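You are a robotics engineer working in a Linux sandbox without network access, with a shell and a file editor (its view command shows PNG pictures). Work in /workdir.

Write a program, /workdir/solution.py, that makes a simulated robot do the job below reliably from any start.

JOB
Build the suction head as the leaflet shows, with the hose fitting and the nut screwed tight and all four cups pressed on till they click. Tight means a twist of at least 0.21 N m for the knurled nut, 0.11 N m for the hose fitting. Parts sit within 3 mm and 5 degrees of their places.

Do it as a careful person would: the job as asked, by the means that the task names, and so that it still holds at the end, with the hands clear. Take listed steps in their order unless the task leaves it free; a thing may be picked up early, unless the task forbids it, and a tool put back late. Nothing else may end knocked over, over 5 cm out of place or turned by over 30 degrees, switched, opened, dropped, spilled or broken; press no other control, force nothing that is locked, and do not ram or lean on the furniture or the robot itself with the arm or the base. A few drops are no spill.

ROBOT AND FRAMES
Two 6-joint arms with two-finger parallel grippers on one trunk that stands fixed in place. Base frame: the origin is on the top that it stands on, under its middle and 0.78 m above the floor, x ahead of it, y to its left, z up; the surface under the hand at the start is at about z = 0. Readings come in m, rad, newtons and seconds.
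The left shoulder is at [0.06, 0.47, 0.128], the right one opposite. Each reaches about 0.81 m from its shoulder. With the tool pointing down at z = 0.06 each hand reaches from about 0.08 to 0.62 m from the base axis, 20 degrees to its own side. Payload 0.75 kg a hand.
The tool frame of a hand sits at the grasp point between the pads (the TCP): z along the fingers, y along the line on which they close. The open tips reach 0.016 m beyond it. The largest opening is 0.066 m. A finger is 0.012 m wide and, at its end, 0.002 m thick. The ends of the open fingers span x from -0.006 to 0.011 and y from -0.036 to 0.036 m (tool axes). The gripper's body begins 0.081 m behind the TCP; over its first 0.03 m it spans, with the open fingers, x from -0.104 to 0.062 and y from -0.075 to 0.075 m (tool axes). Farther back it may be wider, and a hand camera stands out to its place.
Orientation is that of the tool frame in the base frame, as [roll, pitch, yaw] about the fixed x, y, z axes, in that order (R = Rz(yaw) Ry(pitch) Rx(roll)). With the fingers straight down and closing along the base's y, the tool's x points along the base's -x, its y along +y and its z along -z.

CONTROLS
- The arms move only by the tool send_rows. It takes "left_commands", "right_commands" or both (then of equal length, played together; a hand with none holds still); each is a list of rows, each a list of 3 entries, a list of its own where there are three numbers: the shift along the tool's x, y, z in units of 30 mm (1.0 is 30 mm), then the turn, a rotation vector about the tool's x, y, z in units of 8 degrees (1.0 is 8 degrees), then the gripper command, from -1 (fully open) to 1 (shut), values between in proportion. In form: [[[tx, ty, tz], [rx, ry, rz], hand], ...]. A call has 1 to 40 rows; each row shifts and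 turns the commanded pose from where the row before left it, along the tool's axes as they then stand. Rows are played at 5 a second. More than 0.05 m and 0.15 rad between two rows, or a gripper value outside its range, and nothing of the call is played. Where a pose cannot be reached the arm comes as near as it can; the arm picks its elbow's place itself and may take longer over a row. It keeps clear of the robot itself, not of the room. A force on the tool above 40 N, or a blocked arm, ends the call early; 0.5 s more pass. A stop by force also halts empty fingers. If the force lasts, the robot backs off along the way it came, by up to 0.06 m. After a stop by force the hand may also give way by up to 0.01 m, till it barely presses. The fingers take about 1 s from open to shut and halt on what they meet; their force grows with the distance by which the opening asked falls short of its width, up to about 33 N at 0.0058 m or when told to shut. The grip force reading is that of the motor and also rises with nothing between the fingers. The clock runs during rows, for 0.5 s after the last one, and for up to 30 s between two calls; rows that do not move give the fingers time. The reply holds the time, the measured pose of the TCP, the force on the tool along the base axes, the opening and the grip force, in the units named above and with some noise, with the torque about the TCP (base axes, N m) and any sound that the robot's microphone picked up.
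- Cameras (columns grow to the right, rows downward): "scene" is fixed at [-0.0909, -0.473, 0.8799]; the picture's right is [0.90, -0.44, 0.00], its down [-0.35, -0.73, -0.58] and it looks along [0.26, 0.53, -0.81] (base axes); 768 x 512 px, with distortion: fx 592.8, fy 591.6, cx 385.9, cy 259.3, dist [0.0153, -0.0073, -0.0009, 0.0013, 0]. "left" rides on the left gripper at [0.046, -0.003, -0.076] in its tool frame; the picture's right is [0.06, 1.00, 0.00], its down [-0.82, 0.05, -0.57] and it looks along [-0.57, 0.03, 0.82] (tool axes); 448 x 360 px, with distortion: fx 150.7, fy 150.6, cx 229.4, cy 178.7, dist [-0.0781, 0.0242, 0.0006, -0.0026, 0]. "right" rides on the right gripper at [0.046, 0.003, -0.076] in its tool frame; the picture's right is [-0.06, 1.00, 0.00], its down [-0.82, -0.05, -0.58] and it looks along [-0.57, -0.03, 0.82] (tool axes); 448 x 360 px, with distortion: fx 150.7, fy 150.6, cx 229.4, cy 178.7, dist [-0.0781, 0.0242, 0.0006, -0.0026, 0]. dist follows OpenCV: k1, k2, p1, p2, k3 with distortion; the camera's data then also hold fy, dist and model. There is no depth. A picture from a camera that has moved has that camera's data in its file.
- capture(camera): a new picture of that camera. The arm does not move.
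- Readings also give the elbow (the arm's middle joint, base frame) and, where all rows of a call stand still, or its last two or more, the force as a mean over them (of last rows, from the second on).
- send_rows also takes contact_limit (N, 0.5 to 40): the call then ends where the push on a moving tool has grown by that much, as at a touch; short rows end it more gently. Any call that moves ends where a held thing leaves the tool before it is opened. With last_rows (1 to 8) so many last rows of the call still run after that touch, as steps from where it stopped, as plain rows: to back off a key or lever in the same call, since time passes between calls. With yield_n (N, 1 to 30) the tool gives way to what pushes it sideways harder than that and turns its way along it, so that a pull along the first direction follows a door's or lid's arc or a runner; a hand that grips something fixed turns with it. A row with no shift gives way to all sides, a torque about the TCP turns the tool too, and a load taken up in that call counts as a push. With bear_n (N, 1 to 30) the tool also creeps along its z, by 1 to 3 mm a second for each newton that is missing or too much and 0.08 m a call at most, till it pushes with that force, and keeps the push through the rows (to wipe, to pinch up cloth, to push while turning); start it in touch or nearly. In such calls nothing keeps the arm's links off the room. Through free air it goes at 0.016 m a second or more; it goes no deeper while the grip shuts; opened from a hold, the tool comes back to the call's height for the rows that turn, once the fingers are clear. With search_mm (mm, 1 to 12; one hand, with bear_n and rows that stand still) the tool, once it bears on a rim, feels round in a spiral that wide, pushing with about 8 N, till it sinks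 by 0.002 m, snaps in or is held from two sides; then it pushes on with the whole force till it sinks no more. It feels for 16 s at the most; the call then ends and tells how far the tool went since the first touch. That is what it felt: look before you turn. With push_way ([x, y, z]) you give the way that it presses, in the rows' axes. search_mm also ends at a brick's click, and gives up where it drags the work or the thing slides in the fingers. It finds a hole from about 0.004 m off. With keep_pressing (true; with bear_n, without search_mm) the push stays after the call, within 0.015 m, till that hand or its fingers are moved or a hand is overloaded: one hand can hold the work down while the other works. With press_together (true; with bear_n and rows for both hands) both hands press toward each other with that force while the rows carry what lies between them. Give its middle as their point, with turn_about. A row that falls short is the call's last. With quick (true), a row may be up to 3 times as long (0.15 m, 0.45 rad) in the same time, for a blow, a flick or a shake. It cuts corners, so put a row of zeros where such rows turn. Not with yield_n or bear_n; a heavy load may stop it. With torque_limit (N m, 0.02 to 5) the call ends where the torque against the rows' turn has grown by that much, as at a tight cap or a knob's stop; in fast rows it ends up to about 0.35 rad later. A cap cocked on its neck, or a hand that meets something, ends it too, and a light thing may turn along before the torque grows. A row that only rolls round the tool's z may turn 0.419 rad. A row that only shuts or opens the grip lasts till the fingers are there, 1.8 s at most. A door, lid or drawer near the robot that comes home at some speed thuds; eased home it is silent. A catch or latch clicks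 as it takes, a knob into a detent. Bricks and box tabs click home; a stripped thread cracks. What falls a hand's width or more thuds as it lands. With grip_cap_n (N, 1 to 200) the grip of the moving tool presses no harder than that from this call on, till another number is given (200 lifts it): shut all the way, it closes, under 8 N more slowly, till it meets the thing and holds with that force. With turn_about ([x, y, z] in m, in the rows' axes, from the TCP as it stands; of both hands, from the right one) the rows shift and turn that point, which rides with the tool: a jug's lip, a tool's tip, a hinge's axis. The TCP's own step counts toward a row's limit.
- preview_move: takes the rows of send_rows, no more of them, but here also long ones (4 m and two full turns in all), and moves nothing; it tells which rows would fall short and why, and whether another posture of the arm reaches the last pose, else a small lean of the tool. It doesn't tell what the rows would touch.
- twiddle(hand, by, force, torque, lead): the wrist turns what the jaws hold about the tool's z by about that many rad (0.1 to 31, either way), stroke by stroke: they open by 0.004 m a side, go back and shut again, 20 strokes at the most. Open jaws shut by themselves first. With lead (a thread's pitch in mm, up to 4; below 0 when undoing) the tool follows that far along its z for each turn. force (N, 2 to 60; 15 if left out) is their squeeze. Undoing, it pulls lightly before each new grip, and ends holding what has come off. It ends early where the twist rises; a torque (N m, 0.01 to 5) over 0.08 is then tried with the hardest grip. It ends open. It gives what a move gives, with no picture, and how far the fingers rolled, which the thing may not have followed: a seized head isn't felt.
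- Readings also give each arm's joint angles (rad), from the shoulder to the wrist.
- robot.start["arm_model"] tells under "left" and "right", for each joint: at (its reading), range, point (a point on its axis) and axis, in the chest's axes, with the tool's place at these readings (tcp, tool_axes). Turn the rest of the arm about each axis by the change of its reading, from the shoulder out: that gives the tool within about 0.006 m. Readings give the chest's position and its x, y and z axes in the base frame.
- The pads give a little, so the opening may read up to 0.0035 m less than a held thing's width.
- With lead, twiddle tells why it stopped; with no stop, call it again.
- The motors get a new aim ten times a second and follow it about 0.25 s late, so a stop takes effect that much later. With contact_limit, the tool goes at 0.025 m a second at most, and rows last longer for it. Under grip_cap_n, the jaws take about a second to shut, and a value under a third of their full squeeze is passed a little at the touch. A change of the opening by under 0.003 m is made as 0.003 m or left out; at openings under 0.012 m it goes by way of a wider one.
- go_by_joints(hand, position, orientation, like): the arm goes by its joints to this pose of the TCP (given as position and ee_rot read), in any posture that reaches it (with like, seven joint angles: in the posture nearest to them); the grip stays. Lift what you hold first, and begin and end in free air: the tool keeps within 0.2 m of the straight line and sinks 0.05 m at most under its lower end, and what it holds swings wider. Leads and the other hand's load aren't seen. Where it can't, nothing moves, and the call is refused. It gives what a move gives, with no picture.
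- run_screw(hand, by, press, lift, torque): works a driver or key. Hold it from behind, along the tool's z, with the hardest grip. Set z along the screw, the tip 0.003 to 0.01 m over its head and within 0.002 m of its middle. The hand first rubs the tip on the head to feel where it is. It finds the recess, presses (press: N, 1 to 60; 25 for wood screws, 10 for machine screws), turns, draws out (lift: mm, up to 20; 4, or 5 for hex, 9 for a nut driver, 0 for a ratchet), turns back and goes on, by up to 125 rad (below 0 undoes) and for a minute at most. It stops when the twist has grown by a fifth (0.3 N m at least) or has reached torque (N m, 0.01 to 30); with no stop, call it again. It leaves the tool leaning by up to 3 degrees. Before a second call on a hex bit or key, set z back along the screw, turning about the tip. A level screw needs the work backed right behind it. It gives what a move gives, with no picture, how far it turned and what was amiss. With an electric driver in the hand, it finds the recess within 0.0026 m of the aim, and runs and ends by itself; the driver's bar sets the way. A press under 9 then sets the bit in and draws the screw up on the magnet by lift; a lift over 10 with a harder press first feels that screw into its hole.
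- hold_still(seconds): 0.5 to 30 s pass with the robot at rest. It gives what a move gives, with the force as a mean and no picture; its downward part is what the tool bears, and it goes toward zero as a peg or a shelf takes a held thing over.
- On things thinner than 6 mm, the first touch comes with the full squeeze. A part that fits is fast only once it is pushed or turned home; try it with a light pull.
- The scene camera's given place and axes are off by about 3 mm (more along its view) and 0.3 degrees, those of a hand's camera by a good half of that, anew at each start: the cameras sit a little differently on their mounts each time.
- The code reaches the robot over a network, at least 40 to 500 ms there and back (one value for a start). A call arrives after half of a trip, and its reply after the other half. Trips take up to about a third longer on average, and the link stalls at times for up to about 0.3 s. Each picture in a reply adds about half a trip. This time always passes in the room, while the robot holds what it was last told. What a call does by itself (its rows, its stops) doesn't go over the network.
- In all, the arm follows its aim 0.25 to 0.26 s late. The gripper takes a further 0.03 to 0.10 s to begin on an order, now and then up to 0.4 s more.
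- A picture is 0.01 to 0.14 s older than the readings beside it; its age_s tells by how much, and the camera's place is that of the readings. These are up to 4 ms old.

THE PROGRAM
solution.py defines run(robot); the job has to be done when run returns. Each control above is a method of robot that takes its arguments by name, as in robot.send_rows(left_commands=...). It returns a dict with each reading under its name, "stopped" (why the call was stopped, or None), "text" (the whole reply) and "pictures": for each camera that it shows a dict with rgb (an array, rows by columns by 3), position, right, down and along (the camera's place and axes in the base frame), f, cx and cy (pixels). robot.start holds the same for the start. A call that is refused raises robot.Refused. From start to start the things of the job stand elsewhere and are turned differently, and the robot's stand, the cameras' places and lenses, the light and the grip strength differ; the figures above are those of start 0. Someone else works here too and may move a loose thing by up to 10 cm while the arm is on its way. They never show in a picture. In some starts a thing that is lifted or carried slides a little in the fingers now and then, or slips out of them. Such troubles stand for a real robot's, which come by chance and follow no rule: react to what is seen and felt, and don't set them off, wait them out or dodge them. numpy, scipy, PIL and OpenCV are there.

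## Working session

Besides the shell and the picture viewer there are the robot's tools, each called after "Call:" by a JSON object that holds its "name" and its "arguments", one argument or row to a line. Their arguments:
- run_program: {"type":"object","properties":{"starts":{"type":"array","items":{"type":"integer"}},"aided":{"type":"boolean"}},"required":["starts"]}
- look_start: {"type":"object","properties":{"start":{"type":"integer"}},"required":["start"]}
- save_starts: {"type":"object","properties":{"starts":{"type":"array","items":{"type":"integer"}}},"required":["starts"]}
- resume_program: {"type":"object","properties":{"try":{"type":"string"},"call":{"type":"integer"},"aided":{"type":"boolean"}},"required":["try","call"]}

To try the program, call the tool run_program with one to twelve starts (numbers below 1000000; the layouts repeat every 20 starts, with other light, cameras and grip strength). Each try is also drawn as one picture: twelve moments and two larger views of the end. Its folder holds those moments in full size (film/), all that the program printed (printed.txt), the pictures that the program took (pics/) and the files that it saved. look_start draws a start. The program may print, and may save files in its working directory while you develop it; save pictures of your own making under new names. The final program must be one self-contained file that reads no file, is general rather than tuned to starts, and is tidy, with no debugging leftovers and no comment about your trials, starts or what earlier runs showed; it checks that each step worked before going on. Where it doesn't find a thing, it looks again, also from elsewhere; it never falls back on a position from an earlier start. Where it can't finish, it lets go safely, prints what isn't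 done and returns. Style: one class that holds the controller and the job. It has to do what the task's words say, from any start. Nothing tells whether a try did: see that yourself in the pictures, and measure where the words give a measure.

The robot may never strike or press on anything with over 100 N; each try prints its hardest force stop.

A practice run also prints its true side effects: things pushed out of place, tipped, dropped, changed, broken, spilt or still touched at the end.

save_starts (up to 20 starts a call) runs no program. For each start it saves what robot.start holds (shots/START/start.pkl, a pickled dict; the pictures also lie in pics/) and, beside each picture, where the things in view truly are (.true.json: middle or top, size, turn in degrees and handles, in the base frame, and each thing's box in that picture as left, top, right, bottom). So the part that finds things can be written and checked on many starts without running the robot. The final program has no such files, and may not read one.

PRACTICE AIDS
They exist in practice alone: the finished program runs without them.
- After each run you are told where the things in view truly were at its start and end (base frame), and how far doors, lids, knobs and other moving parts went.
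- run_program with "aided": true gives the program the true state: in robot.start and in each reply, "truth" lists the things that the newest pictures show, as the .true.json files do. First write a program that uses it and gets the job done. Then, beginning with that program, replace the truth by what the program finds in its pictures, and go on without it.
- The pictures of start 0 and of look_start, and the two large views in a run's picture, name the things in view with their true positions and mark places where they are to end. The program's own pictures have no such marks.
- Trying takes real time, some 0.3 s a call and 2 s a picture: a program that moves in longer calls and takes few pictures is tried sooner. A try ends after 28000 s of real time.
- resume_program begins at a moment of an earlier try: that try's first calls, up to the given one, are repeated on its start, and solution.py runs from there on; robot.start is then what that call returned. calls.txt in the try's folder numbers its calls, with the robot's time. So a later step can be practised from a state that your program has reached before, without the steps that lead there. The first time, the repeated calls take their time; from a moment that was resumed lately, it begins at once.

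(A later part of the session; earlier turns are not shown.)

```bash
cd /workdir && cat src/f_plan.py
```

```text
    # ------------------------------------------------------------ planning grasps

    def grips(self, thing, tilts):
        """Tool poses in a thing's frame: rows by tilt against its axis (and by shift), columns by turn about it."""
        if thing in self.parts:
            poses = pointing(tilts, np.arange(0, 360, 10) * DEG) @ pose(p=-PAD if len(tilts) > 1 else -PAD * EZ)
            return shifted(poses, thing.how.height * EZ)
        poses = pointing(tilts, [0, np.pi]) @ pose(p=-PAD)
        poses[..., 2, 3] = thing.how.height - (poses[..., 2, :3] @ hand_points(0).T).min(-1)
        return np.vstack([shifted(poses, thing.shape.middle * EX + (np.outer([x, -x], EX) + z * EZ) * MM)
                          for x, z in [(0, 0), (-25, 0), (25, 0)] + [(0, 12)] * (thing is self.block)])

    def rate(self, arm, poses, gap, ignore, lift=0.0):
        """The merit of tool poses for taking or leaving a thing; below -5 where they can't be used."""
        flat = poses.reshape(-1, 4, 4)
        q, comfort = self.comfort(arm, flat)
        comfort = np.minimum(comfort, self.comfort(arm, shifted(flat, 0.05 * EZ))[1])
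        merit = np.full(len(flat), -9.0)
        good = np.flatnonzero((comfort > 0.06) & (flat[:, 2, 2] < -0.4))
        if len(good):
            good = good[self.hand_clearance(shifted(flat[good], lift * EZ), gap, ignore) > 0.3 * MM]
        if len(good):
            room = np.min([self.hand_clearance(shifted(flat[good], z * EZ), gap, ignore)
                           for z in (0.006, 0.024, 0.045)], 0)
            merit[good] = (np.minimum(room, 0.008) / 0.008 + 2 * np.minimum(comfort[good], 0.3) - 9 * (room < 1.5 * MM)
                           - 0.8 * (1 + flat[good, 2, 2]) - 0.04 * abs(q[good, 5]) - 0.05 * abs(q[good, 3])
                           - 1.5 * np.tanh(0.7 * self.doubt(flat[good])))
        return merit.reshape(poses.shape[:-2])

    def rate_grips(self, arm, thing, poses):
        return self.rate(arm, poses, thing.how.opening, [thing], (5 if thing in self.slabs else 1.5) * MM)

    def plan(self, thing, goals, tilts):
        """The best way to take a thing and to set it at one of the goals with the same grip.

        All things but the block may arrive turned about their own axis, as far as their shape allows.
        """
        grips, best = self.grips(thing, tilts), None
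        cost = abs(tilts) * (0 if tilts is ALL_TILTS else 0.5)
        if thing in self.slabs:
            cost = np.add.outer([0, 1, 1, 2], 4 * cost).ravel()
        for arm in self.arms:
            take = self.rate_grips(arm, thing, self.where(thing) @ grips)
            if thing is self.fitting:
                take -= 0.3 * (np.arange(36) % 6 != 3)
            rows = np.flatnonzero(take.max(1) > -5)
            for goal in goals if len(rows) else ():
                leave = self.rate_grips(arm, thing, goal @ grips[rows])
                merit = (take[rows] - cost[rows, None])[:, :, None] + leave[:, None]
                if thing is self.block:
                    merit -= 9 * (1 - np.eye(2))
                k, first, last = np.unravel_index(merit.argmax(), merit.shape)
                if merit.max() > (best.merit if best else -4):
                    grip = grips[rows[k], first]
                    best = Record(merit=merit.max(), arm=arm, grip=grip, goal=goal @ grips[rows[k], last] @ inv(grip))
        return best

    def plan_if(self, supposed, T, thing, goals, tilts):
        """The plan that there would be if something lay at another pose."""
        base, supposed.base = supposed.base, inv(self.where(supposed.parent)) @ T
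        if supposed.slot is not None:
            supposed.base = moved(supposed.base, -self.x[supposed.slot])
        way = self.plan(thing, goals, tilts)
        supposed.base = base
        return way

    def gap_between(self, part, form, T):
        """How far a part is from a shape at a pose."""
        return distance(form, apply(inv(T) @ self.where(part), part.shape.skin), 0.1).min()

    def loose_parts(self):
        return [part for part in self.parts if not part.lost and part.seat is None]

    def upright(self, part):
        return angle(self.where(part)[:3, 2], EZ) < 8 * DEG

    def free_spots(self, part, near, avoid):
        """Upright poses on the board with room round them, those near a point first; avoid is a shape and its pose."""
        xs, ys = np.meshgrid(np.arange(-0.105, 0.11, 0.015), np.arange(-0.3, 0.31, 0.015))
        poses = self.where(self.board) @ np.array([pose(p=[x, y, self.board_top]) for x, y in zip(xs.flat, ys.flat)])
        points = np.vstack([ring(0, 0, z, r, 12)[:, :3] for z, r in ((7, 14), (7, 28), (18, 28))])
        poses = poses[self.clearance(poses, points, [part]) > 5 * MM]
        if avoid:
            poses = poses[distance(avoid[0], apply(inv(avoid[1]), poses[:, :3, 3]), 0.1) > 0.07]
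        chosen = []
        for T in poses[np.argsort(norm(poses[:, :3, 3] - near))]:
            if all(norm(T[:3, 3] - other[:3, 3]) > 0.04 for other in chosen):
                chosen.append(T)
        return chosen[:16]

    def plan_touch(self, thing, tilts, offset=np.zeros(3)):
        """The best way to set the shut fingertips on a thing's top and to move them on by an offset."""
        T = self.where(thing)
        plumb = apply(T, thing.shape.middle) + np.outer(np.arange(0, 0.04, 0.25 * MM), EZ)
        top = plumb[np.argmax(distance(thing.shape, apply(inv(T), plumb)) > 0)]
        poses = shifted(pointing(tilts, np.arange(0, 360, 30) * DEG) @ pose(p=-FINGERTIP), top).reshape(-1, 4, 4)
        ends = np.array([poses, shifted(poses, offset)])
        merits = np.array([self.rate(arm, ends, 0, [thing], 2 * MM).min(0) for arm in self.arms])
        side, k = np.unravel_index(merits.argmax(), merits.shape)
        return Record(arm=self.arms[side], grip=inv(T) @ poses[k]) if merits.max() > -5 else None

    def roll_range(self, arm, part):
        """The lowest and highest angle of the last joint to which the open hand can roll without touching anything."""
        angles = np.arange(-2.7, 2.71, 0.1)
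        poses = np.array([shifted(self.where(arm), -EZ * 2 * MM) @ pose(rot(EZ * (a - arm.q[5]))) for a in angles])
        blocked = angles[self.hand_clearance(poses, part.how.opening, [part, self.block, self.plate]) < 5 * MM]
        return max(blocked[blocked < arm.q[5]] + 0.1, default=-2.7), min(blocked[blocked > arm.q[5]] - 0.1, default=2.7)

    # ------------------------------------------------------------ taking and leaving

    def reach_round(self, arm, thing, grip):
        """Brings the open fingers down round a thing, making sure on the way that it is still there."""
        def goal():
            return self.where(thing) @ grip

        self.make_way(arm)
        arm.asked = thing.how.opening
        self.travel(arm, shifted(goal(), EZ * 0.04))
        self.check(arm, thing)
        self.approach(arm, goal, (24, 14))
        self.check(arm, thing)
        self.approach(arm, goal, (7, 3, 0))
        self.ease(arm)

    def touch(self, arm, thing, grip):
        """Brings the shut fingertips down on a thing."""
        def goal():
            return self.where(thing) @ grip

        self.make_way(arm)
        arm.asked = 30 * MM
        self.travel(arm, shifted(goal(), EZ * 0.03))
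        self.check(arm, self.block, thing)
        arm.asked = 0
        self.approach(arm, goal, (18, 10, 5, 2))
        self.glide(arm, shifted(goal(), -EZ * 3 * MM))

    def shut(self, arm, thing):
        gap = self.set_jaws(arm, 0, grip_cap_n=thing.how.squeeze)
        self.note('   shut', gap * 1000)
        if not thing.how.gaps[0] < gap < thing.how.gaps[1]:
            raise RuntimeError(f'the {thing.kind} is not in the fingers')

    def take(self, arm, thing, grip):
        """Grips a thing and lifts it. The thin gasket is taken a little deeper at each new attempt."""
        self.reach_round(arm, thing, shifted(grip, -EZ * MM * min(thing.attempts, 2) * (thing is self.gasket)))
        thing.attempts += 1
        self.shut(arm, thing)
        thing.home = self.where(thing)
        self.hand_over(thing, arm)
        arm.held, T = thing, thing.base
        centre = apply(T, thing.how.height * EZ)
        turn = swing(T[:3, 1], T[:3, 1] * EY) if thing in self.slabs else swing(T[:3, 2], T[:3, 2] * [1, 0, 1])
        thing.base = pose(turn, centre * [1, 0, 1]) @ shifted(T, -centre)
        self.note('take', thing.kind, 'gap', arm.gap, 'centred by', centre[1] * 1000)
        self.view_load(arm)
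        self.rise(arm, 0.04)

    def view_load(self, arm, *others):
        """Checks other things and, with a large thing in the hand, looks how it lies in the fingers."""
        large = [arm.held] if arm.held in self.slabs else []
        for thing in large:
            self.loosen(thing, spread([0.3, 1.5, 0.3], [1.5, 0.2, 1.5]))
        self.check(arm, *large, *others)
        self.note('   load', arm.held.kind, self.between(arm, arm.held)[:3, 3] * 1000, self.between(arm, arm.held)[:2, 2] / DEG) if large else None

    def line_up(self, arm, base, seat, entry):
        """Brings the held thing to just above a pose in another thing's frame. Gives what yields the tool's goal."""
        def goal():
            return self.where(base) @ seat @ inv(self.between(arm, arm.held))

        over = shifted(goal(), EZ * (entry + 0.022))
        if arm.held in self.slabs and base is self.block:
            side = self.where(base)[:3, 1] * np.sign(self.where(base)[:3, 1] @ (arm.shoulder - over[:3, 3]))
            self.travel(arm, shifted(over, 0.045 * side))
            self.view_load(arm, base, *[stem for stem in self.stems if stem.seat is not None])
        self.travel(arm, over)
        self.view_load(arm, base)
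        self.approach(arm, goal, entry / MM + np.array([14, 8]))
        self.view_load(arm, base)
        self.approach(arm, goal, entry / MM + np.array([4.5, 2]))
        self.note('line up', arm.held.kind)
        return goal

    def sink(self, arm, goal, depth, entry):
        """Lowers the held thing to a height over its goal, shaking it where it sticks. Gives the way that is left."""
        def height():
            return (self.where(arm) - goal())[2, 3]

        stuck = 0
        while height() > depth + MM and stuck < (4 if height() > depth + 3.5 * MM else 1):
            before = height()
            if not stuck:
                self.glide(arm, shifted(goal(), EZ * max(before - 6 * MM, depth - 2 * MM)))
            if before - height() < 2 * MM and height() > depth + MM:
                radius = (3 + stuck * (1.4 if height() > entry - 3 * MM else 0.4)) * MM
                self.shake(arm, shifted(goal(), EZ * height()), min(3 + 2 * stuck, 7), radius)
                error = step_to(shifted(goal(), EZ * min(before, height())), self.where(arm))
                self.correct(arm, error if height() > entry - 3 * MM else error * np.r_[0, 0, 0, EZ])
                self.note('shake', stuck, 'from', before * 1000, 'to', height() * 1000, self.between(self.block, arm.held)[:3, 3] * 1000)
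            stuck = 0 if before - height() > 1.5 * MM else stuck + 1
        self.note('sunk', arm.held.kind, height() * 1000, depth * 1000)
        return height() - depth

    def release(self, arm, parent):
        thing = arm.held
        self.ease(arm)
        self.hand_over(thing, parent)
        arm.held = None
        self.set_jaws(arm, thing.how.opening)
        self.rise(arm, 0.04)

    def set_down(self, arm, T):
        """Sets the held thing down on the board."""
        goal = self.line_up(arm, self.board, inv(self.where(self.board)) @ T, 0)
        self.glide(arm, shifted(goal(), -EZ * 2 * MM))
        thing = arm.held
        self.release(arm, self.board)
        if thing in self.slabs:
            self.loosen(thing, spread(1, 2))

    def move(self, thing, goals, tilts):
        """Takes a thing to the first of some places on the board that it can be taken to. Tells whether it could."""
        for first in range(0, len(goals), 4):
            way = self.plan(thing, goals[first:first + 4], tilts)
            if way:
                self.note('move', thing.kind, way.arm.name, way.merit, angle(way.grip[:3, 2], -EZ) / DEG, way.goal[:3, 3] * 1000)
                self.take(way.arm, thing, way.grip)
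                self.set_down(way.arm, way.goal)
                return True
        return False

    def handy_places(self, part, avoid):
        """Poses near the arms: on its side where the part can be stood up from there, and then upside down."""
        spots = [T for arm in self.arms
                 for T in self.free_spots(part, arm.shoulder * [1, 0.5, 0] + 0.26 * EX, avoid)[:2]]
        rated = []
        for spot in spots:
            for yaw, tilt in [(yaw, 90) for yaw in range(0, 360, 45)] + [(0, 180)] * (180 in part.shape.rests):
                T = spot @ pose(rot(EZ * yaw * DEG) @ rot(EY * tilt * DEG)) @ pose(p=-part.shape.middle)
                T = self.dropped(part.shape, T, [part])
                way = self.plan_if(part, T, part, [spot], TILTS[::3])
                if way or tilt == 180:
                    rated.append(((way.merit if way else -9) - norm(T[:3, 3] - self.where(part)[:3, 3]), T))
        return [T for _, T in sorted(rated, key=MERIT, reverse=True)]

    def stand_up(self, part, near, avoid=None):
        """Stands a part up near a point, or puts it where that is easier. Tells whether it could."""
        return (self.move(part, self.free_spots(part, near, avoid), TILTS)
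                or self.move(part, self.handy_places(part, avoid), ALL_TILTS))

    def slides(self, thing, tilts):
        """Level offsets by which a thing can slide freely to where it can be taken, the best first."""
        T, ways = self.where(thing), turns(2, np.arange(0, 360, 15) * DEG)[..., 0]
        offsets = ways[:, None] * np.arange(5, 95, 5)[:, None] * MM
        track = shifted(np.tile(T, (offsets.size // 3, 1, 1)), offsets.reshape(-1, 3) + 2.5 * MM * EZ)
        touching = min(self.clearance(shifted(T, 2.5 * MM * EZ)[None], thing.shape.skin, [thing])[0] - 0.3 * MM, 0)
        free = self.clearance(track, thing.shape.skin, [thing]).reshape(len(ways), -1) > touching
        offsets = offsets[np.logical_and.accumulate(free, 1)]
        if thing in self.parts:
            offsets = offsets[norm(offsets) > 0.018][::5]
        grips = T @ self.grips(thing, tilts)
        grips = grips[grips[..., 2, 2] < -0.9]
        if not len(offsets) * len(grips):
            return []
        poses = shifted(np.tile(grips, (len(offsets), 1, 1, 1)), offsets[:, None])
        merit = np.max([self.rate_grips(arm, thing, poses).max(1) for arm in self.arms], 0) - 10 * norm(offsets)
        return [offsets[k] for k in np.argsort(-merit) if merit[k] > -5]

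    def make_room(self, thing, goals, tilts):
        """Takes away a part that keeps the hand from a thing, or draws the thing aside. Tells whether it could."""
        T = self.where(thing)
        near = [part for part in self.loose_parts()
                if part is not thing and self.gap_between(part, thing.shape, T) < 0.05]
        return (any(self.plan_if(part, NOWHERE, thing, goals, tilts) and self.clear_away(part, thing.shape, T)
                    for part in near)
                or thing is not self.block and any(self.drag(thing, offset) for offset in self.slides(thing, tilts))
                or any(self.clear_away(part, thing.shape, T) for part in near))

    def clear_away(self, part, form, T):
        """Takes a part away from a shape at a pose. Tells whether it could."""
        self.locate(part)
        return self.stand_up(part, self.where(part)[:3, 3], (form, T))

    def drag(self, thing, offset):
        """Draws a thing along what it lies on, with the shut fingertips on its top. Tells whether it could."""
        way = self.plan_touch(thing, SLIGHT_TILTS[::2], offset)
        if way:
            self.note('drag', thing.kind, way.arm.name, offset * 1000)
            self.touch(way.arm, thing, way.grip)
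            self.push(way.arm, 10 if thing is self.plate else 3)
            self.nudge(way.arm, np.r_[0, 0, 0, offset + 4 * MM * unit(offset)], 12)
            self.rise(way.arm, 0.04)
            follows = 1 if thing in self.slabs else 0.6
            thing.base = shifted(thing.base, follows * offset @ self.where(thing.parent)[:3, :3])
            if thing in self.slabs:
                self.loosen(thing, spread([1, 1, 5], [6, 6, 1]))
        return bool(way)
```

```bash
cd /workdir && cat src/g_job.py
```

```text
    # ------------------------------------------------------------ the steps of the leaflet

    def assembly(self):
        return [thing for thing in self.things if self.block in (thing, thing.parent)]

    def block_suits(self, T):
        """Whether the block would lie level and firm at a pose, with both arms able to work on it."""
        corners = apply(inv(self.where(self.board)) @ T, slab((-95, 130), (-18, 18), BLOCK[2]).points)
        return (angle(T[:3, 2], EZ) < 1.5 * DEG and (abs(corners[:, :2]) < self.board.shape.high[:2]).all()
                and all(self.plan_if(self.block, T, thing, [T @ pose(p=EZ * thing.how.seat)], SLIGHT_TILTS)
                        for thing in (self.gasket, self.plate) if thing.seat is None))

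    def block_places(self):
        """Poses for the block on the board, the best first, each with the loose parts that are in its way."""
        B = self.where(self.board)
        poses = np.array([B @ pose(rot(EZ * yaw * DEG), [x, y - B[1, 3], self.board_top - self.block.shape.low[2]])
                          for x in np.arange(-0.095, 0.011, 0.015) for y in np.arange(-0.1, 0.07, 0.015)
                          for yaw in (*range(-120, -59, 10), *range(60, 121, 10))])
        room = self.clearance(poses, self.block.shape.skin + 10 * MM * EZ, self.parts + self.assembly())
        places, now = [], self.where(self.block)
        for T in poses[room > 7 * MM]:
            in_way = [part for part in self.loose_parts()
                      if self.gap_between(part, self.block.shape, T) < (0.012 if self.upright(part) else 0.03)]
            reach = max(norm((T[:3, 3] - arm.shoulder)[:2]) for arm in self.arms)
            askew = 0.1 * abs(T[0, 0]) + (abs(T[0, 0]) > 0.2) + 0.02 * angle(T[:3, 0], now[:3, 0])
            places.append((reach + askew + 0.07 * len(in_way) + 2 * max(0, 0.2 - T[0, 3]), T, in_way))
        return [place[1:] for place in sorted(places, key=itemgetter(0))]

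    def settle_block(self):
        """Moves the block to a level place between the arms, unless it lies at one."""
        for _ in range(8):
            self.locate(self.block)
            self.note('block at', self.where(self.block)[:3, 3] * 1000, self.where(self.block)[:2, 2] / DEG)
            self.block_ready = self.block_suits(self.where(self.block))
            if self.block_ready:
                return
            places = self.block_places()[:40]
            for T, in_way in places:
                if self.plan(self.block, [T], SLIGHT_TILTS) and self.block_suits(T):
                    if all(self.clear_away(part, self.block.shape, T) for part in in_way):
                        self.move(self.block, [T], SLIGHT_TILTS)
                        break
            else:
                if not self.make_room(self.block, [T for T, _ in places[:8]], SLIGHT_TILTS):
                    break
        raise RuntimeError('the block has no good place')

    def fetch(self, thing, x):
        """Takes a thing in a grip with which it can be put on the block at x. Gives the arm and the thing's seat."""
        tilts = NO_TILT if thing.how.pitch else SLIGHT_TILTS if thing in self.slabs else TILTS
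        for _ in range(6):
            self.locate(thing)
            seat, upright = self.where(self.block) @ pose(p=[x * MM, 0, thing.how.seat]), self.upright(thing)
            way = self.plan(thing, [seat], tilts) if upright or thing.kind not in ('fitting', 'nut', 'cup') else None
            if way:
                self.note('fetch', thing.kind, way.arm.name, way.merit, angle(way.grip[:3, 2], -EZ) / DEG)
                seat = inv(self.where(self.block)) @ way.goal
                self.take(way.arm, thing, way.grip)
                return way.arm, seat
            if thing in self.slabs:
                better = self.block_ready = self.make_room(thing, [seat], tilts)
            else:
                better = (self.stand_up(thing, seat[:3, 3] if upright else (seat + self.where(thing))[:3, 3] / 2)
                          or self.make_room(thing, self.handy_places(thing, None)[:8], ALL_TILTS))
            if not better:
                break
        raise RuntimeError(f'the {thing.kind} cannot be brought to its place')

    def mount(self, thing, x):
        """Puts a thing in its place on the block; one with a thread is only started on it."""
        arm, seat = self.fetch(thing, x)
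        how, thing.aim, thing.turned = thing.how, seat, 0.0
        for _ in range(3):
            goal = self.line_up(arm, self.block, seat, how.entry)
            depth = how.start
            if thing is self.gasket:
                depth = max(0, FINGERTIP[2] - self.between(arm, thing)[2, 3])
            left = self.sink(arm, goal, depth, how.entry)
            if left < how.slack:
                break
            self.note('RETRY', thing.kind, left * 1000)
            self.rise(arm, how.entry - depth - left + 0.02)
            self.shaken(2)
        else:
            raise RuntimeError(f'the {thing.kind} does not go on')
        if how.pitch:
            start = arm.q[5]
            self.roll(arm, min(self.roll_range(arm, thing)[1] - start, 2.5), 0.2, MM, torque_limit=0.1)
            thing.turned = arm.q[5] - start
        self.release(arm, self.block)
        self.shaken(1)
        if thing in self.slabs:
            self.loosen(thing, spread(1, 2))
        else:
            turn = thing.base[:3, :3]
            thing.base = pose(swing(turn[:, 2], EZ) @ turn, seat[:3, 3] + depth * EZ)
        self.check(arm, thing)
        if thing in self.slabs and not self.is_down(thing):
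            raise RuntimeError(f'the {thing.kind} is not down')
        thing.aim, thing.seat = None, seat

    def is_down(self, slab):
        T = self.between(self.block, slab)
        error = T[:3, 3] - slab.how.seat * EZ
        self.note('mounted', slab.kind, T[:2, 2] / DEG, T[1, 0] / DEG, error * 1000)
        return norm(error[:2]) < 6 * MM and abs(error[2]) < 2.5 * MM and max(abs(T[1:3, 0])) < 2 * DEG

    def make_sure(self, thing):
        """Looks closely whether a thing sits at the place to which it was brought."""
        if thing in self.slabs:
            self.put(thing, self.block, thing.aim, spread(1.5, 2.5))
            there = self.inspect(thing)
            sits = there and self.is_down(thing)
        else:
            height = max(0, thing.how.start - thing.turned * thing.how.pitch / (2 * np.pi))
            thing.parent, thing.base, thing.lost = self.block, shifted(thing.aim, height * EZ), False
            views = self.close_looks(self.nearest_arm(thing), self.colour_spot(thing), [thing])
            sits = there = self.shown(views, thing, spread([1, 1, 20], [1, 1, 1.5]))[1] > 0.24
        self.note('make sure', thing.kind, there, sits)
        thing.aim, thing.seat = None, thing.aim if sits else None
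        if not there:
            self.lose(thing)

    def shaken(self, amount):
        """The block and the board may have shifted a little."""
        self.loosen(self.block, amount * spread([0, 0, 0.6], [1.2, 1.2, 0]))
        self.loosen(self.board, amount * spread([0, 0, 0.05], [0.3, 0.3, 0]))

    def tighten(self, part):
        """Runs a started part down its thread, stroke by stroke, and tightens it slowly with the block held down."""
        way = self.plan(part, [self.where(part)], NO_TILT)
        if way is None:
            raise RuntimeError(f'the {part.kind} cannot be reached')
        arm, how, seated, stops = way.arm, part.how, False, 0
        lead = how.pitch / (2 * np.pi)
        self.reach_round(arm, part, shifted(way.grip, 1.5 * MM * EZ))
        lowest = self.where(arm)[2, 3] - (part.base - part.seat)[2, 3]
        low, high = self.roll_range(arm, part)
        while stops < (1 if part.turned * lead > 0.85 * how.start else 3):
            if part.turned * lead > 2 * how.start:
                part.seat = None
                raise RuntimeError(f'the {part.kind} is not on its thread')
            self.roll(arm, -((arm.q[5] - low) // (60 * DEG)) * 60 * DEG, 0.41)
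            self.shut(arm, part)
            start, room = arm.q[5], high - arm.q[5]
            if seated:
                self.push(arm, 12)
                reply = self.roll(arm, min(room, 0.95), 0.025, torque_limit=how.twist)
            else:
                sink = np.clip(self.where(arm)[2, 3] - lowest, 0, room * lead)
                reply = self.roll(arm, room, 0.14, sink, torque_limit=0.07)
            stopped = 'torque grew' in (reply['stopped'] or '')
            twist = -arm.base[:3, 2] @ reply[arm.name + '_ft_torque']
            part.turned += max(arm.q[5] - start, 0.1)
            part.base = shifted(part.base, -EZ * min((arm.q[5] - start) * lead, (part.base - part.seat)[2, 3]))
            self.note('stroke', seated, stopped, 'turned %.2f total %.2f twist %.2f' % (arm.q[5] - start, part.turned, twist), 'gap', arm.gap, self.between(self.block, arm)[:3, 3] * 1000)
            if seated and not reply['cut']:
                self.push(arm, 0, 2)
            self.set_jaws(arm, arm.gap + 12 * MM)
            stops = stops + 1 if seated and stopped else 0
            seated = stopped or seated and abs(twist) > 0.15
        part.fast = True
        turn = self.between(self.block, arm)[:3, :3] @ way.grip[:3, :3].T
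        part.base = pose(swing(turn[:, 2], EZ) @ turn, part.seat[:3, 3])
        self.rise(arm, 0.04)
        self.shaken(4)
        self.check(arm, self.block)

    def press(self, cup):
        """Presses a cup on with the shut fingers, harder and harder till it clicks."""
        way = self.plan_touch(cup, NO_TILT)
        if way is None:
            raise RuntimeError('a cup cannot be reached')
        arm = way.arm
        self.touch(arm, cup, way.grip)
        for force in range(14, 50, 5):
            self.sounds.clear()
            reply = self.push(arm, force, 3)
            self.note('press', force, reply[arm.name + '_force'], self.between(self.block, arm)[:3, 3] * 1000)
            if reply['cut'] or any('snap' in sound for sound in self.sounds):
                break
        cup.fast = any('snap' in sound for sound in self.sounds)
        self.push(arm, 0, 2)
        self.rise(arm, 0.03)
        self.shaken(1)
        if not cup.fast:
            raise RuntimeError('the cup does not click')

    def mount_next(self, parts, side):
        """Mounts the loose part that lies farthest to one side on the free place farthest to that side."""
        def turn(part):
            _, y, z = self.where(part)[:3, 3]
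            return side * y + 2 * (z > 0.03) - 9 * part.lost

        free = [x for x in BORES if all(part.seat is None or abs(part.seat[0, 3] / MM - x) > 9 for part in parts)]
        self.mount(max((part for part in parts if part.seat is None), key=turn),
                   max(free, key=lambda x: side * x * self.where(self.block)[1, 0]))

    def press_next(self):
        self.press(min((cup for cup in self.cups if not cup.fast), key=lambda cup: self.where(cup)[1, 3]))

    def take_stock(self, attempt):
        """Surveys the work area, and searches for all that is lost or no longer at its place."""
        views = self.survey(attempt)
        if not (self.board.lost or self.block.lost):
            for part in self.loose_parts():
                size, share, _ = self.shown(views, part, spread(2, 3))
                if size > 150 and share < (0.1 if part is self.fitting else 0.2):
                    self.lose(part)
            for kind in ('stem', 'cup', 'nut', 'fitting'):
                self.search(views, kind)
        self.surveyed = not any(thing.lost for thing in self.slabs)

    def find_all(self):
        """Searches for all things, from more places while something is missing."""
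        for attempt in range(3):
            if any(thing.lost for thing in self.slabs + self.parts):
                self.take_stock(attempt)
        if not self.surveyed:
            raise RuntimeError('the board and the large parts were not all found')

    def draw_back(self):
        """Puts down what a hand holds, lets go, and draws the hands back."""
        for arm in self.arms:
            if arm.held is not None:
                self.put_back(arm)
            if not arm.parked:
                self.set_jaws(arm, min(max(arm.gap + 12 * MM, arm.asked), OPEN))
                if self.where(arm)[2, 3] < 0.16:
                    self.rise(arm, 0.05)
                self.park(arm)

    def put_back(self, arm):
        """Sets the held thing down where it was taken or, failing that, on what is under it."""
        thing = arm.held
        try:
            self.rise(arm, max(0.01, 0.12 - self.where(arm)[2, 3]))
            self.set_down(arm, thing.home)
            thing.aim = None
        except (RuntimeError, self.robot.Refused):
            if arm.held is not None:
                self.nudge(arm, np.r_[0, 0, 0, -EZ * self.where(arm)[2, 3]], 30, contact_limit=12)
                self.release(arm, self.board)
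                self.lose(thing)

    def recover(self):
        """After a trouble: frees the hands, and makes sure again of where things are."""
        self.draw_back()
        self.shaken(4)
        view = self.seek_slabs(self.scene)
        if not self.block.lost and not self.confirm(view, self.block) and not self.inspect(self.block):
            self.lose(self.block)
        if self.block.lost and self.surveyed:
            self.locate(self.block)
        for thing in self.things:
            if thing.aim is not None:
                self.make_sure(thing)
        self.take_stock(len(self.bad_poses) - 1)

    def steps_left(self):
        """The steps of the leaflet that are not done, in their order."""
        def loose(*things):
            return any(thing.seat is None for thing in things)

        steps = ((not self.surveyed, 'find the parts', self.find_all),
                 (not self.block_ready, 'lay the block ready', self.settle_block),
                 (loose(self.fitting), 'put in the hose fitting', lambda: self.mount(self.fitting, PORT)),
                 (not self.fitting.fast, 'tighten the hose fitting', lambda: self.tighten(self.fitting)),
                 (loose(self.gasket), 'lay on the gasket', lambda: self.mount(self.gasket, 0)),
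                 (loose(*self.stems), 'put in the stems', lambda: self.mount_next(self.stems, -1)),
                 (loose(self.plate), 'lay on the clamp plate', lambda: self.mount(self.plate, 0)),
                 (loose(self.nut), 'put on the nut', lambda: self.mount(self.nut, 0)),
                 (not self.nut.fast, 'tighten the nut', lambda: self.tighten(self.nut)),
                 (loose(*self.cups), 'put on the cups', lambda: self.mount_next(self.cups, 1)),
                 (not all(cup.fast for cup in self.cups), 'press on the cups', self.press_next))
        return [(name, step) for left, name, step in steps if left]

    def attempt(self, *actions):
        """Runs actions. Gives what went wrong, or None."""
        try:
            for action in actions:
                action()
        except Exception as trouble:
            self.note('TROUBLE', trouble if isinstance(trouble, RuntimeError) else 'CRASH ' + __import__('traceback').format_exc())
            self.bad_poses.append(self.target)
            return str(trouble)
        return None

    def run(self):
        trouble, failures = None, []
        while self.steps_left() and len(failures) < 40:
            name, step = self.steps_left()[0]
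            if failures.count(name) > 12:
                break
            self.mark('recover' if trouble else name)
            trouble = self.attempt(self.recover if trouble else step)
            failures += [name] * bool(trouble)
        for _ in range(3):
            if self.attempt(self.draw_back) is None:
                break
        if self.steps_left():
            print(f'Not done: {", ".join(name for name, _ in self.steps_left())}. Last trouble: {trouble}.')
        else:
            print('The suction head is built.')
```

```bash
cd /workdir && cat src/d_move.py
```

```text
    # ------------------------------------------------------------ moving

    def reading_for(self, arm, T):
        """The pose that the arm reads when its tool truly is at T."""
        goal = T
        for _ in range(3):
            q = inverse(arm, goal)
            if np.isnan(q).any():
                raise RuntimeError(f'a pose is out of reach of the {arm.name} arm')
            goal = moved(goal, step_to(T, self.true_tool(arm, q, goal)))
        return goal

    @staticmethod
    def load(arm):
        return 0 if arm.held is None else arm.held.how.weight

    def command_for(self, arm, q, push=0.0):
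        """The pose to command for the soft arm to come to rest at joint angles, pushing down with a force."""
        T, axes, points = forward(arm, q)
        torque = gravity(arm, q) + (push - self.load(arm)) * np.cross(axes, T[:3, 3] - points) @ EZ
        return forward(arm, q - SOFTNESS * torque)[0]

    def sync(self, arm):
        """Sets the commanded pose to where the arm is, after a call that left it unknown."""
        T = self.command_for(arm, arm.q)
        self.read(self.robot.go_by_joints(hand=arm.name, position=T[:3, 3].tolist(),
                                          orientation=Rotation.from_matrix(T[:3, :3]).as_euler('xyz').tolist(),
                                          like=np.insert(arm.q * arm.signs, 2, 0).tolist()))
        arm.command, arm.synced = T, True

    @staticmethod
    def rebase(arm):
        arm.command, arm.synced = arm.base, False

    def send(self, arm, commands, **options):
        """Plays commanded poses as rows. Gives the last reply."""
        rows = []
        for goal in commands:
            step = step_to(goal, arm.command)
            rolls = norm(np.cross(step[:3], arm.command[:3, 2])) < 1e-8
            parts = 1 + int(max(norm(step[:3]) / (0.415 if rolls else 0.145), norm(step[3:]) / 0.048))
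            for _ in range(parts):
                R = arm.command[:3, :3]
                shift, turn = step[3:] @ R / parts / 0.03, step[:3] @ R / parts / (8 * DEG)
                rows.append([shift.tolist(), turn.round(7).tolist(), float(np.clip(1 - 2 * arm.asked / OPEN, -1, 1))])
                arm.command = moved(arm.command, step / parts)
        for first in range(0, len(rows), 40):
            reply = self.read(self.robot.send_rows(**{arm.name + '_commands': rows[first:first + 40]}, **options))
            reply['cut'] = bool(reply['stopped']) or any('out of reach' in key for key in reply)
            if reply['cut'] or 'bear_n' in options:
                self.rebase(arm)
                break
        if arm.held is not None and arm.gap < arm.held.how.gaps[0] - 2 * MM:
            thing, arm.held = arm.held, None
            self.lose(thing)
            raise RuntimeError(f'the {thing.kind} slipped out of the fingers')
        return reply

    def nudge(self, arm, step, rows=5, **options):
        """Turns and shifts the commanded pose evenly, along the base's axes."""
        start = arm.command
        return self.send(arm, [moved(start, step * min(k / rows, 1)) for k in range(1, rows + 2)], **options)

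    def glide(self, arm, T, rows=5, **options):
        """Moves the tool straight to a true pose."""
        q = inverse(arm, self.reading_for(arm, T))
        return self.nudge(arm, step_to(moved(self.command_for(arm, q), arm.offset), arm.command), rows, **options)

    def push(self, arm, force, rows=5):
        """Pushes down with about that force on what the tool touches."""
        return self.nudge(arm, step_to(moved(self.command_for(arm, arm.q, force), arm.offset), arm.command), rows)

    def roll(self, arm, turn, pace, sink=0.0, **options):
        """Turns the tool about its own axis, by pace radians a row, after a step along that axis."""
        angles = np.linspace(0, turn, 2 + int(abs(turn) / pace))
        return self.send(arm, [arm.command @ pose(rot(EZ * a), EZ * sink) for a in angles], **options)

    def approach(self, arm, goal, heights):
        """Comes down to heights (mm) over the pose that goal() gives; each stage makes up for the last one's error."""
        for height in heights:
            T = shifted(goal(), EZ * height * MM)
            reply = self.glide(arm, T)
            if reply['cut'] or reply[arm.name + '_force'][2] > 6 + FRICTION / norm((T[:3, 3] - arm.shoulder)[:2]):
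                raise RuntimeError(f'the {arm.name} hand met something')
            self.correct(arm, step_to(T, self.where(arm)))
        self.note('   approach', arm.name, height, step_to(T, self.where(arm))[3:] * 1000)

    @staticmethod
    def correct(arm, error):
        arm.offset = np.clip(arm.offset + 0.6 * error, -spread(2, 16), spread(2, 16))

    def ease(self, arm):
        """Takes back most of the command's lead, so that the hand doesn't creep on."""
        arm.offset = 0.4 * arm.offset
        self.push(arm, 0, 1)

    def shake(self, arm, T, force, radius):
        """Circles round a true pose while pushing down; that frees the joints and finds a hole."""
        centre = moved(self.command_for(arm, inverse(arm, self.reading_for(arm, T)), force), arm.offset)
        radii = radius * np.minimum(np.sin(np.linspace(0, np.pi, 20)) * 3, 1)
        self.send(arm, [shifted(centre, r * rot(EZ * k * 0.75)[0]) for k, r in enumerate(radii)])

    def rise(self, arm, height):
        return self.nudge(arm, np.r_[0, 0, 0, EZ * (height + (8 + 3 * self.load(arm)) * MM)], 5 + self.load(arm))

    def obstacles(self, ignore):
        held = [arm.held for arm in self.arms if arm.held is not None]
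        return [thing for thing in self.things if thing not in (*ignore, *held) and thing.parent not in held]

    def clearance(self, poses, points, ignore=(), radii=0.0):
        """For each pose, how far the points that ride on it stay from the work area's bounds and from all things."""
        world = apply(poses, points)
        result = ((world @ FENCE[:, :3].T + FENCE[:, 3]).min(-1) - radii).min(-1)
        for thing in self.obstacles(ignore):
            back = inv(self.where(thing))
            near = distance(thing.shape, apply(back, poses[:, :3, 3]), 0) < norm(points).max() + 0.06
            if near.any():
                gaps = distance(thing.shape, apply(back, world[near]), 0.02 + np.max(radii)) - radii
                result[near] = np.minimum(result[near], gaps.min(-1))
        return result

    def hand_clearance(self, poses, gap, ignore=()):
        """The clearance of the hand's points from the things, and of the things' corners from the gripper's body."""
        points = hand_points(gap)
        wrist = np.outer([-165, -200], EZ) * MM
        radii = np.r_[np.where(points[:, 2] < -0.08, 3 * MM, 0), 0.04, 0.04]
        corners = np.vstack([apply(self.where(thing), thing.shape.skin) for thing in self.obstacles(ignore)])
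        corners = apply(np.linalg.inv(poses), corners[corners[:, 2] > 0.02])
        return np.minimum(self.clearance(poses, np.vstack([points, wrist]), ignore, radii),
                          distance(WRIST, corners).min(-1) - 2 * MM)

    @staticmethod
    def comfort(arm, poses):
        """Joint angles of poses, and how far inside the arm's range they are, in radians."""
        q = inverse(arm, poses)
        margins = np.concatenate([q - arm.limits[:, 0] - RESERVE, arm.limits[:, 1] - RESERVE - q,
                                  q[..., 4:5] - STRAIGHT_WRIST, q[..., 2:3] - arm.bend - 0.3], -1)
        return q, np.nan_to_num(margins.min(-1), nan=-1)

    def doubt(self, poses):
        """How near tool poses are to those at which something went wrong."""
        return sum(np.exp(-(norm(poses[..., :3, 3] - T[:3, 3]) / 0.06) ** 2
                          - ((poses[..., :3, :3] - T[:3, :3]) ** 2).sum((-1, -2)) / 0.6) for T in self.bad_poses)

    def route(self, arm, goal, offsets):
        """Joint angles on a way to a read pose: straight out by an offset, on by the joints, and straight in."""
        pace = 0.5 if self.load(arm) else arm.pace
        out, back = (inverse(arm, np.array([shifted(T, offset * k)
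                                            for k in np.linspace(0, 1, 2 + int(norm(offset) / 0.022 / pace))]))
                     for T, offset in zip((arm.base, goal), offsets))
        ends = np.vstack([out[1:], back])
        if not ((ends > arm.limits[:, 0]) & (ends < arm.limits[:, 1])).all():
            return None
        fine = np.linspace(out[-1], back[-1], 200)
        poses = forward(arm, fine)[0]
        turn = norm(np.diff(poses[:, :3, :3], axis=0).reshape(-1, 9)) / np.sqrt(2)
        rows = np.r_[0, np.cumsum(np.maximum(norm(np.diff(poses[:, :3, 3], axis=0)) / 0.04, turn / 0.13))] / pace
        middle = fine[np.searchsorted(rows, np.linspace(0, rows[-1], int(rows[-1]) + 2)[1:-1])]
        path = np.vstack([arm.q, out[1:], middle, back[::-1]])
        path = path[np.r_[abs(np.diff(path, axis=0)).max(1) > 1e-6, True]]
        return path if abs(np.diff(path, axis=0)).max(initial=0) < 1.5 else None

    def spare_room(self, arm, path):
        """By how much the hand and its load keep more room on a way than they need; less will do near its ends."""
        dense = np.vstack([np.linspace(a, b, 3, endpoint=False) for a, b in zip(path, path[1:])] + [path[-1:]])
        poses = forward(arm, dense)[0] @ inv(arm.base) @ self.where(arm)
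        room, points = self.hand_clearance(poses, max(arm.gap, arm.asked)), np.zeros((1, 3))
        if arm.held is not None:
            points = apply(self.between(arm, arm.held), arm.held.shape.skin)
            room = np.minimum(room, self.clearance(poses, points))
        track = apply(poses, points)
        from_ends = np.minimum(*(norm(track - end).max(1) for end in track[[0, -1]]))
        needed = np.minimum((18 + 3 * self.load(arm)) * MM, min(room[0], room[-1]) - 3 * MM + 0.3 * from_ends)
        return (room - needed).min()

    def best_route(self, arm, goal):
        """A way over what stands between the hand and a read pose; failing that, one of many ways round it."""
        ends = np.array([arm.base[:3, 3], goal[:3, 3]])
        over = [np.maximum(height - ends[:, 2:], 0) * EZ + inward * unit((arm.shoulder - ends) * [1, 0.5, 0])
                for height, inward in ((0, 0), (0.08, 0), (0.12, 0), (0.16, 0.04), (0.2, 0.1), (0.24, 0.18))]
        around = np.random.default_rng(len(self.bad_poses)).uniform([-0.05, -0.1, 0], [0.15, 0.1, 0.14], (80, 2, 3))
        best = -0.01, None
        for k, offsets in enumerate(over + list(around)):
            path = self.route(arm, goal, offsets)
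            spare = -1 if path is None else self.spare_room(arm, path)
            if spare > best[0]:
                best = spare, path
            if best[0] >= (0 if k < len(over) - 1 else -4 * MM):
                break
        if best[1] is None:
            raise RuntimeError(f'no free way for the {arm.name} arm')
        self.note('route', k, best[0] * 1000) if k > 4 else None
        return best[1]

    def travel(self, arm, T):
        """Moves through free air to a true pose. Under a heavy load the joints' friction may stop it on the way."""
        self.target = T
        for _ in range(5 if self.load(arm) else 1):
            if not arm.synced:
                self.sync(arm)
            path = self.best_route(arm, self.reading_for(arm, T))
            arm.offset, arm.parked = DESCENT, False
            if not self.send(arm, [self.command_for(arm, q) for q in [*path[1:], path[-1]]])['cut']:
                return
        arm.pace = 0.4
        raise RuntimeError(f'the {arm.name} arm was stopped on its way')

    def park(self, arm):
        if not arm.parked:
            self.travel(arm, pose(rot(-np.sign(arm.shoulder[1]) * 0.3 * EZ) @ DOWN, arm.shoulder + [0.2, 0, 0.11]))
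            arm.parked = True

    def make_way(self, arm):
        self.park(self.arms[arm is self.arms[0]])

    def set_jaws(self, arm, gap, **options):
        """Opens or shuts the fingers while the arm stands still. Gives the opening that they reach."""
        arm.asked = gap
        self.send(arm, [arm.command] * 2, **options)
        return arm.gap
```

```bash
cd /workdir && cat src/e_look.py; python3 c3.py 042_start174 40 56 | cut -c1-250
```

```text
    # ------------------------------------------------------------ looking

    def observe(self, camera):
        """Takes a picture and fits the large things to it, leaving out those that it doesn't show in their places."""
        view, arm = self.snap(camera), camera.parent
        if arm is not None and arm.held is None and camera.checks < 3:
            before = self.x.copy(), self.P
            (_, share), = self.fit(Record(**{**vars(view), 'clear': view.free, 'maps': {}}), [arm.fingers])
            if share > 0.7:
                camera.checks += 1
            else:
                self.x, self.P = before
        things = [thing for thing in self.slabs if not thing.lost]
        view.scores = dict.fromkeys(self.slabs, (0, 0.0))
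        while things:
            before = self.x.copy(), self.P
            scores = self.fit(view, things)
            view.scores.update(zip(things, scores))
            misfit = [(0.55 - share) * min(count, 60) for count, share in scores]
            if max(misfit) <= 0:
                break
            self.x, self.P = before
            things.pop(np.argmax(misfit))
        view.eye = self.between(self.board, camera)
        self.take_white(view)
        view.maps = {}
        self.note('   seen', *[f'{t.kind} {count}:{share:.2f}' for t, (count, share) in view.scores.items()])
        return view

    def check(self, arm, *things):
        """Takes a picture, and fails where it shows that one of the things is not where it should be."""
        view = self.observe(arm.camera)
        for thing in things:
            if thing in self.parts:
                size, share, _ = self.shown([view], thing, spread(1, 1.2))
                there = size < 60 or share > 0.15
            else:
                there = self.confirm(view, thing)
            if not there:
                if thing.seat is not None and not thing.fast:
                    thing.aim, thing.seat = thing.seat, None
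                raise RuntimeError(f'the {thing.kind} is not where it was')

    def shown(self, views, part, sigma):
        """The length of a part's edges in pictures, the share of them that is seen, and the pose that fits."""
        patches = self.patches(views, part.kind, self.colour_spot(part), [part])
        _, share, T = self.match(patches, part.shape, self.where(part), sigma, (1.5, 1, 0, 0))
        size = sum(self.evidence(patch, part.shape, T, T[None], 0)[1] for patch in patches)
        self.note('   shows', part.kind, round(size), round(share, 2), step_to(T, self.where(part))[3:] * 1000)
        return size, share, T

    def confirm(self, view, thing):
        """Whether a picture allows that a large thing is at its place, or near it."""
        def pooled(scores):
            counts, shares = np.transpose(scores)
            return counts.sum(), counts @ shares / max(counts.sum(), 1)

        group = [slab for slab in self.slabs if slab is thing or slab.parent is thing is self.block]
        count, share = pooled([view.scores[slab] for slab in group])
        if count < 40 or share > 0.5:
            return True
        before = self.x.copy(), self.P.copy()
        self.loosen(thing, spread(3, [6, 6, 3]) if thing.parent in self.arms else spread([0.5, 0.5, 3], [6, 6, 0.5]))
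        count, share = pooled(self.fit(view, group))
        self.note('   refit', thing.kind, count, share)
        if share < 0.65:
            self.x, self.P = before
        return share >= 0.65 or thing is self.board

    def viewpoint(self, arm, point, side, ignore):
        """The best tool pose for a close look at a point; side sets the camera off to one side."""
        yaw, tilt, span = (a.ravel() for a in np.meshgrid(np.arange(-180, 180, 15) * DEG, np.arange(-10, 41, 10) * DEG,
                                                           [0.125, 0.15, 0.18, 0.23]))
        poses = np.tile(np.eye(4), (len(yaw), 1, 1))
        R = poses[:, :3, :3] = turns(2, yaw) @ DOWN @ turns(1, -tilt)
        eyes = point - span[:, None] * (R @ unit(np.array([-0.1, side, 1])))
        poses[:, :3, 3] = eyes - R @ arm.camera.base[:3, 3]
        q, comfort = self.comfort(arm, poses)
        merit = np.minimum(comfort, 0.25) - 4 * span - 0.3 * abs(tilt) - 0.15 * abs(q - arm.q).max(1)
        merit -= self.doubt(poses)
        for thing in self.things:
            if thing not in ignore:
                back = inv(self.where(thing))
                merit -= 0.5 * hides(thing.shape, apply(back, point), apply(back, eyes), 3 * MM)
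        for k in np.argsort(-np.where(comfort > 0.1, merit, -9))[:150]:
            if comfort[k] > 0.1 and self.hand_clearance(poses[k:k + 1], OPEN)[0] > 0.015:
                return poses[k]
        raise RuntimeError('a place cannot be looked at')

    def nearest_arm(self, thing):
        return min(self.arms, key=lambda arm: norm(arm.shoulder - self.where(thing)[:3, 3]))

    def close_looks(self, arm, point, ignore):
        views = []
        self.make_way(arm)
        arm.asked = OPEN
        for side in (-0.35, 0.35):
            self.travel(arm, self.viewpoint(arm, point, side, ignore))
            views.append(self.observe(arm.camera))
        return views

    def survey(self, attempt):
        """Pictures of the whole work area from all cameras; each attempt takes them from other places."""
        for arm in self.arms:
            arm.asked = OPEN
            self.park(arm)
        for thing in self.slabs:
            thing.guess = 0.3, None
        views = [self.seek_slabs(self.scene)]
        middle = 0 if self.board.lost else self.where(self.board)[1, 3]
        for arm in self.arms:
            side = np.sign(arm.shoulder[1])
            for x, y, z, yaw, tilt in SURVEY:
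                T = pose(rot(EZ * side * (yaw - 30 * (attempt % 3)) * DEG) @ DOWN @ rot(-EY * tilt * DEG),
                         [x, side * (y + 0.05 * (attempt % 2)) + middle, z + 0.015 * (attempt % 3)])
                if self.comfort(arm, T)[1] > 0.06 and self.hand_clearance(T[None], OPEN)[0] > 0.01:
                    self.travel(arm, T)
                    views.append(self.seek_slabs(arm.camera))
            self.park(arm)
        for thing in self.slabs:
            if thing.lost and thing.guess[1] is not None:
                self.put(thing, self.board, thing.guess[1], spread(2, 4))
        return views

    def seek_slabs(self, camera):
        """Takes a picture and searches it for the large things that are lost."""
        view = self.observe(camera)
        for thing, heights, sigma in ((self.board, [6], spread([0.05, 0.05, 1], [6, 6, 0.1])),
                                      (self.gasket, [17], spread([0.1, 0.1, 2], [6, 6, 0.2])),
                                      (self.plate, [22], spread([0.1, 0.1, 2], [6, 6, 0.2])),
                                      (self.block, [37], spread([3, 3, 2], [6, 6, 3]))):
            if thing.lost and (thing is self.board or not self.board.lost):
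                if thing.misses and thing in (self.gasket, self.plate):
                    heights, sigma = np.array([6, 14, 30]) + thing.shape.high[2] / MM, spread([5, 5, 3], 6)
                self.find_slab(view, thing, np.array(heights) * MM, sigma)
                if thing is not self.board:
                    self.loosen(thing, spread(0.3, 1.0))
        view.eye, view.maps = self.between(self.board, camera), {}
        return view

    def search(self, views, kind):
        """Looks in pictures for the lost parts of a kind; places where they proved not to be come last."""
        def trust(point):
            return 0.3 ** sum(norm(point - T[:3, 3]) < 0.03 for part in lost for T in part.misses)

        lost = [part for part in self.parts if part.kind == kind and part.lost]
        spots = self.spots(views, lost) if lost else []
        found = []
        for point, strength in sorted(spots, key=lambda spot: -spot[1] * trust(spot[0]))[:len(lost) + 3]:
            _, share, T = self.fit_part(views, kind, point, lost)
            self.note('spot', kind, point * 1000, round(strength, 2), round(_), round(share, 2), round(angle(T[:3, 2], EZ) / DEG))
            if share * strength ** 0.3 > (0.06 if kind == 'fitting' else 0.1):
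                found.append((share * strength ** 0.5 * trust(point), T))
        for _, T in sorted(found, key=MERIT, reverse=True):
            taken = [part for part in self.parts if not part.lost
                     and distance(part.shape, apply(inv(self.where(part)) @ T, SHAPES[kind].skin)).min() < -2 * MM]
            if lost and not taken:
                part = lost.pop()
                part.parent, part.base, part.lost = self.board, inv(self.where(self.board)) @ T, False

    def colour_spot(self, part):
        return apply(self.where(part), part.shape.coloured.middle)

    def inspect(self, thing):
        """Takes two close looks at a loose thing and corrects its pose. Tells whether it is there."""
        arm = self.nearest_arm(thing)
        if thing in self.slabs:
            self.loosen(thing, spread([0.3, 0.3, 1], [2, 2, 0.3]))
            views = self.close_looks(arm, self.where(thing)[:3, 3], [thing])
            view = views[-1]
            return (self.confirm(view, thing) and max(view.scores[thing][0] for view in views) > 30
                    and self.colour_share(view, thing, likeness(view.image, view.wood, thing.kind)) > 0.2)
        spot = self.colour_spot(thing)
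        views = self.close_looks(arm, spot, [thing])
        fits = [self.fit_part(views, thing.kind, spot, [thing], self.where(thing))]
        if fits[0][1] < 0.4:
            near = [point for point, _ in self.spots(views, [thing]) if norm((point - spot)[:2]) < 0.04]
            fits += [self.fit_part(views, thing.kind, point, [thing]) for point in near[:2]]
        _, share, T = max(fits, key=MERIT)
        self.note('   fits', [(round(f[0]), round(float(f[1]), 2)) for f in fits]) if len(fits) > 1 else None
        self.note('inspect', thing.kind, round(max(fits, key=MERIT)[0]), round(share, 2), T[:3, 3] * 1000, step_to(T, self.where(thing))[3:] * 1000, round(angle(T[:3, 2], EZ) / DEG))
        thing.base = inv(self.where(thing.parent)) @ T
        return share > (0.28 if thing is self.nut else 0.21)

    def locate(self, thing):
        """Makes sure of where a loose thing is; if it is not there, searches for it from more and more places."""
        for attempt in range(11):
            if not thing.lost:
                try:
                    if self.inspect(thing):
                        return
                except RuntimeError:
                    self.lose(thing)
                    raise
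                self.lose(thing)
            if attempt % 2 == 0:
                views = self.survey(attempt // 2)
            if thing in self.parts:
                self.search(views, thing.kind)
        raise RuntimeError(f'the {thing.kind} was not found')

    def note(self, *words):
        pass
40 send_rows right 6 [ 0.1 -0.8  4.1]  pos [189.3 -37.1  34.6] rot [ 177.3    0.3 -173. ] F [-1.4 -5.1  0.2] gap 0.066  
41 send_rows right 6 [-0.4  0.1  2.3]  pos [189.5 -36.4  32.8] rot [ 177.1    0.4 -173. ] F [0.5 1.5 4. ] gap 0.066  
42 send_rows right 2 [-0.2  1.6 -3.5]  pos [189.5 -36.5  32.7] rot [ 177.1    0.4 -173. ] F [-1.8 -3.2  0.4] gap 0.066  
43 send_rows right 2 [0. 0. 0.] {'grip_cap_n': 200} pos [189.5 -36.5  32.7] rot [ 177.1    0.4 -173. ] F [-1.7 -4.2 -0.1] gap 0.0559  
44 capture {'camera': 'right'}
45 send_rows right 12 [ -0.8   4.5 -65.8]  pos [187.6 -41.4  72.6] rot [-179.8   -1.1 -172.8] F [  1.1   5.  -19.1] gap 0.0559  
46 send_rows right 40 [-18.3  18.   13.9]  pos [244.2  36.6 157.6] rot [-177.5   -3.3 -161.4] F [ -5.8 -16.1 -12.3] gap 0.0559 stopped in row 20 (right hand): the force on the t 
47 go_by_joints right 0   pos [243.8  35.6 153. ] rot [-177.    -3.6 -161.4] F [ -5.6 -14.9 -15.7] gap 0.0559  
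48 send_rows right 26 [ 56.8 -51.1 103.9]  pos [246.5  31.  119.2] rot [-175.5   -6.2 -155.2] F [ -8.  -21.8 -14.2] gap 0.0559 stopped in row 4 (right hand): the force on the to 
49 go_by_joints right 0   pos [246.   29.6 113.8] rot [-175.    -6.7 -155.2] F [ -6.2 -15.6 -14.7] gap 0.0559  
50 send_rows right 30 [ 71.6 -42.5  67.2]  pos [248.8  17.1  82.7] rot [-172.5   -9.2 -155.1] F [ -5.4 -11.9  -8.8] gap 0.0559 stopped in row 4 (right hand): the force on the to 
51 go_by_joints right 0   pos [247.5  16.9  78.1] rot [-172.3   -9.6 -155.1] F [ 6.  12.9 -6.7] gap 0.0559  
52 send_rows right 38 [ 66.9 -90.   43.4]  pos [241.5   6.7  62.8] rot [-170.1  -12.  -155.5] F [ -6.9 -15.3  -7.8] gap 0.0559 stopped in row 4 (right hand): the force on the to 
53 go_by_joints right 0   pos [241.5   6.8  62.8] rot [-170.1  -12.  -155.5] F [-3.  -6.8 -8.6] gap 0.0559  
54 send_rows right 31 [ 48.9 -46.4  13.3]  pos [243.2   2.5  90. ] rot [-171.   -14.3 -148.4] F [-3.  -6.7 -8.2] gap 0.0559 stopped in row 10 (right hand): the force on the t 
55 hold_still {'seconds': 0.5}
56 send_rows right 12 [ 15.3  -9.4 -59.4]  pos [242.9   1.  150.1] rot [-170.8  -14.3 -148.3] F [ 2.4  2.3 -6. ] gap 0.0559  
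```

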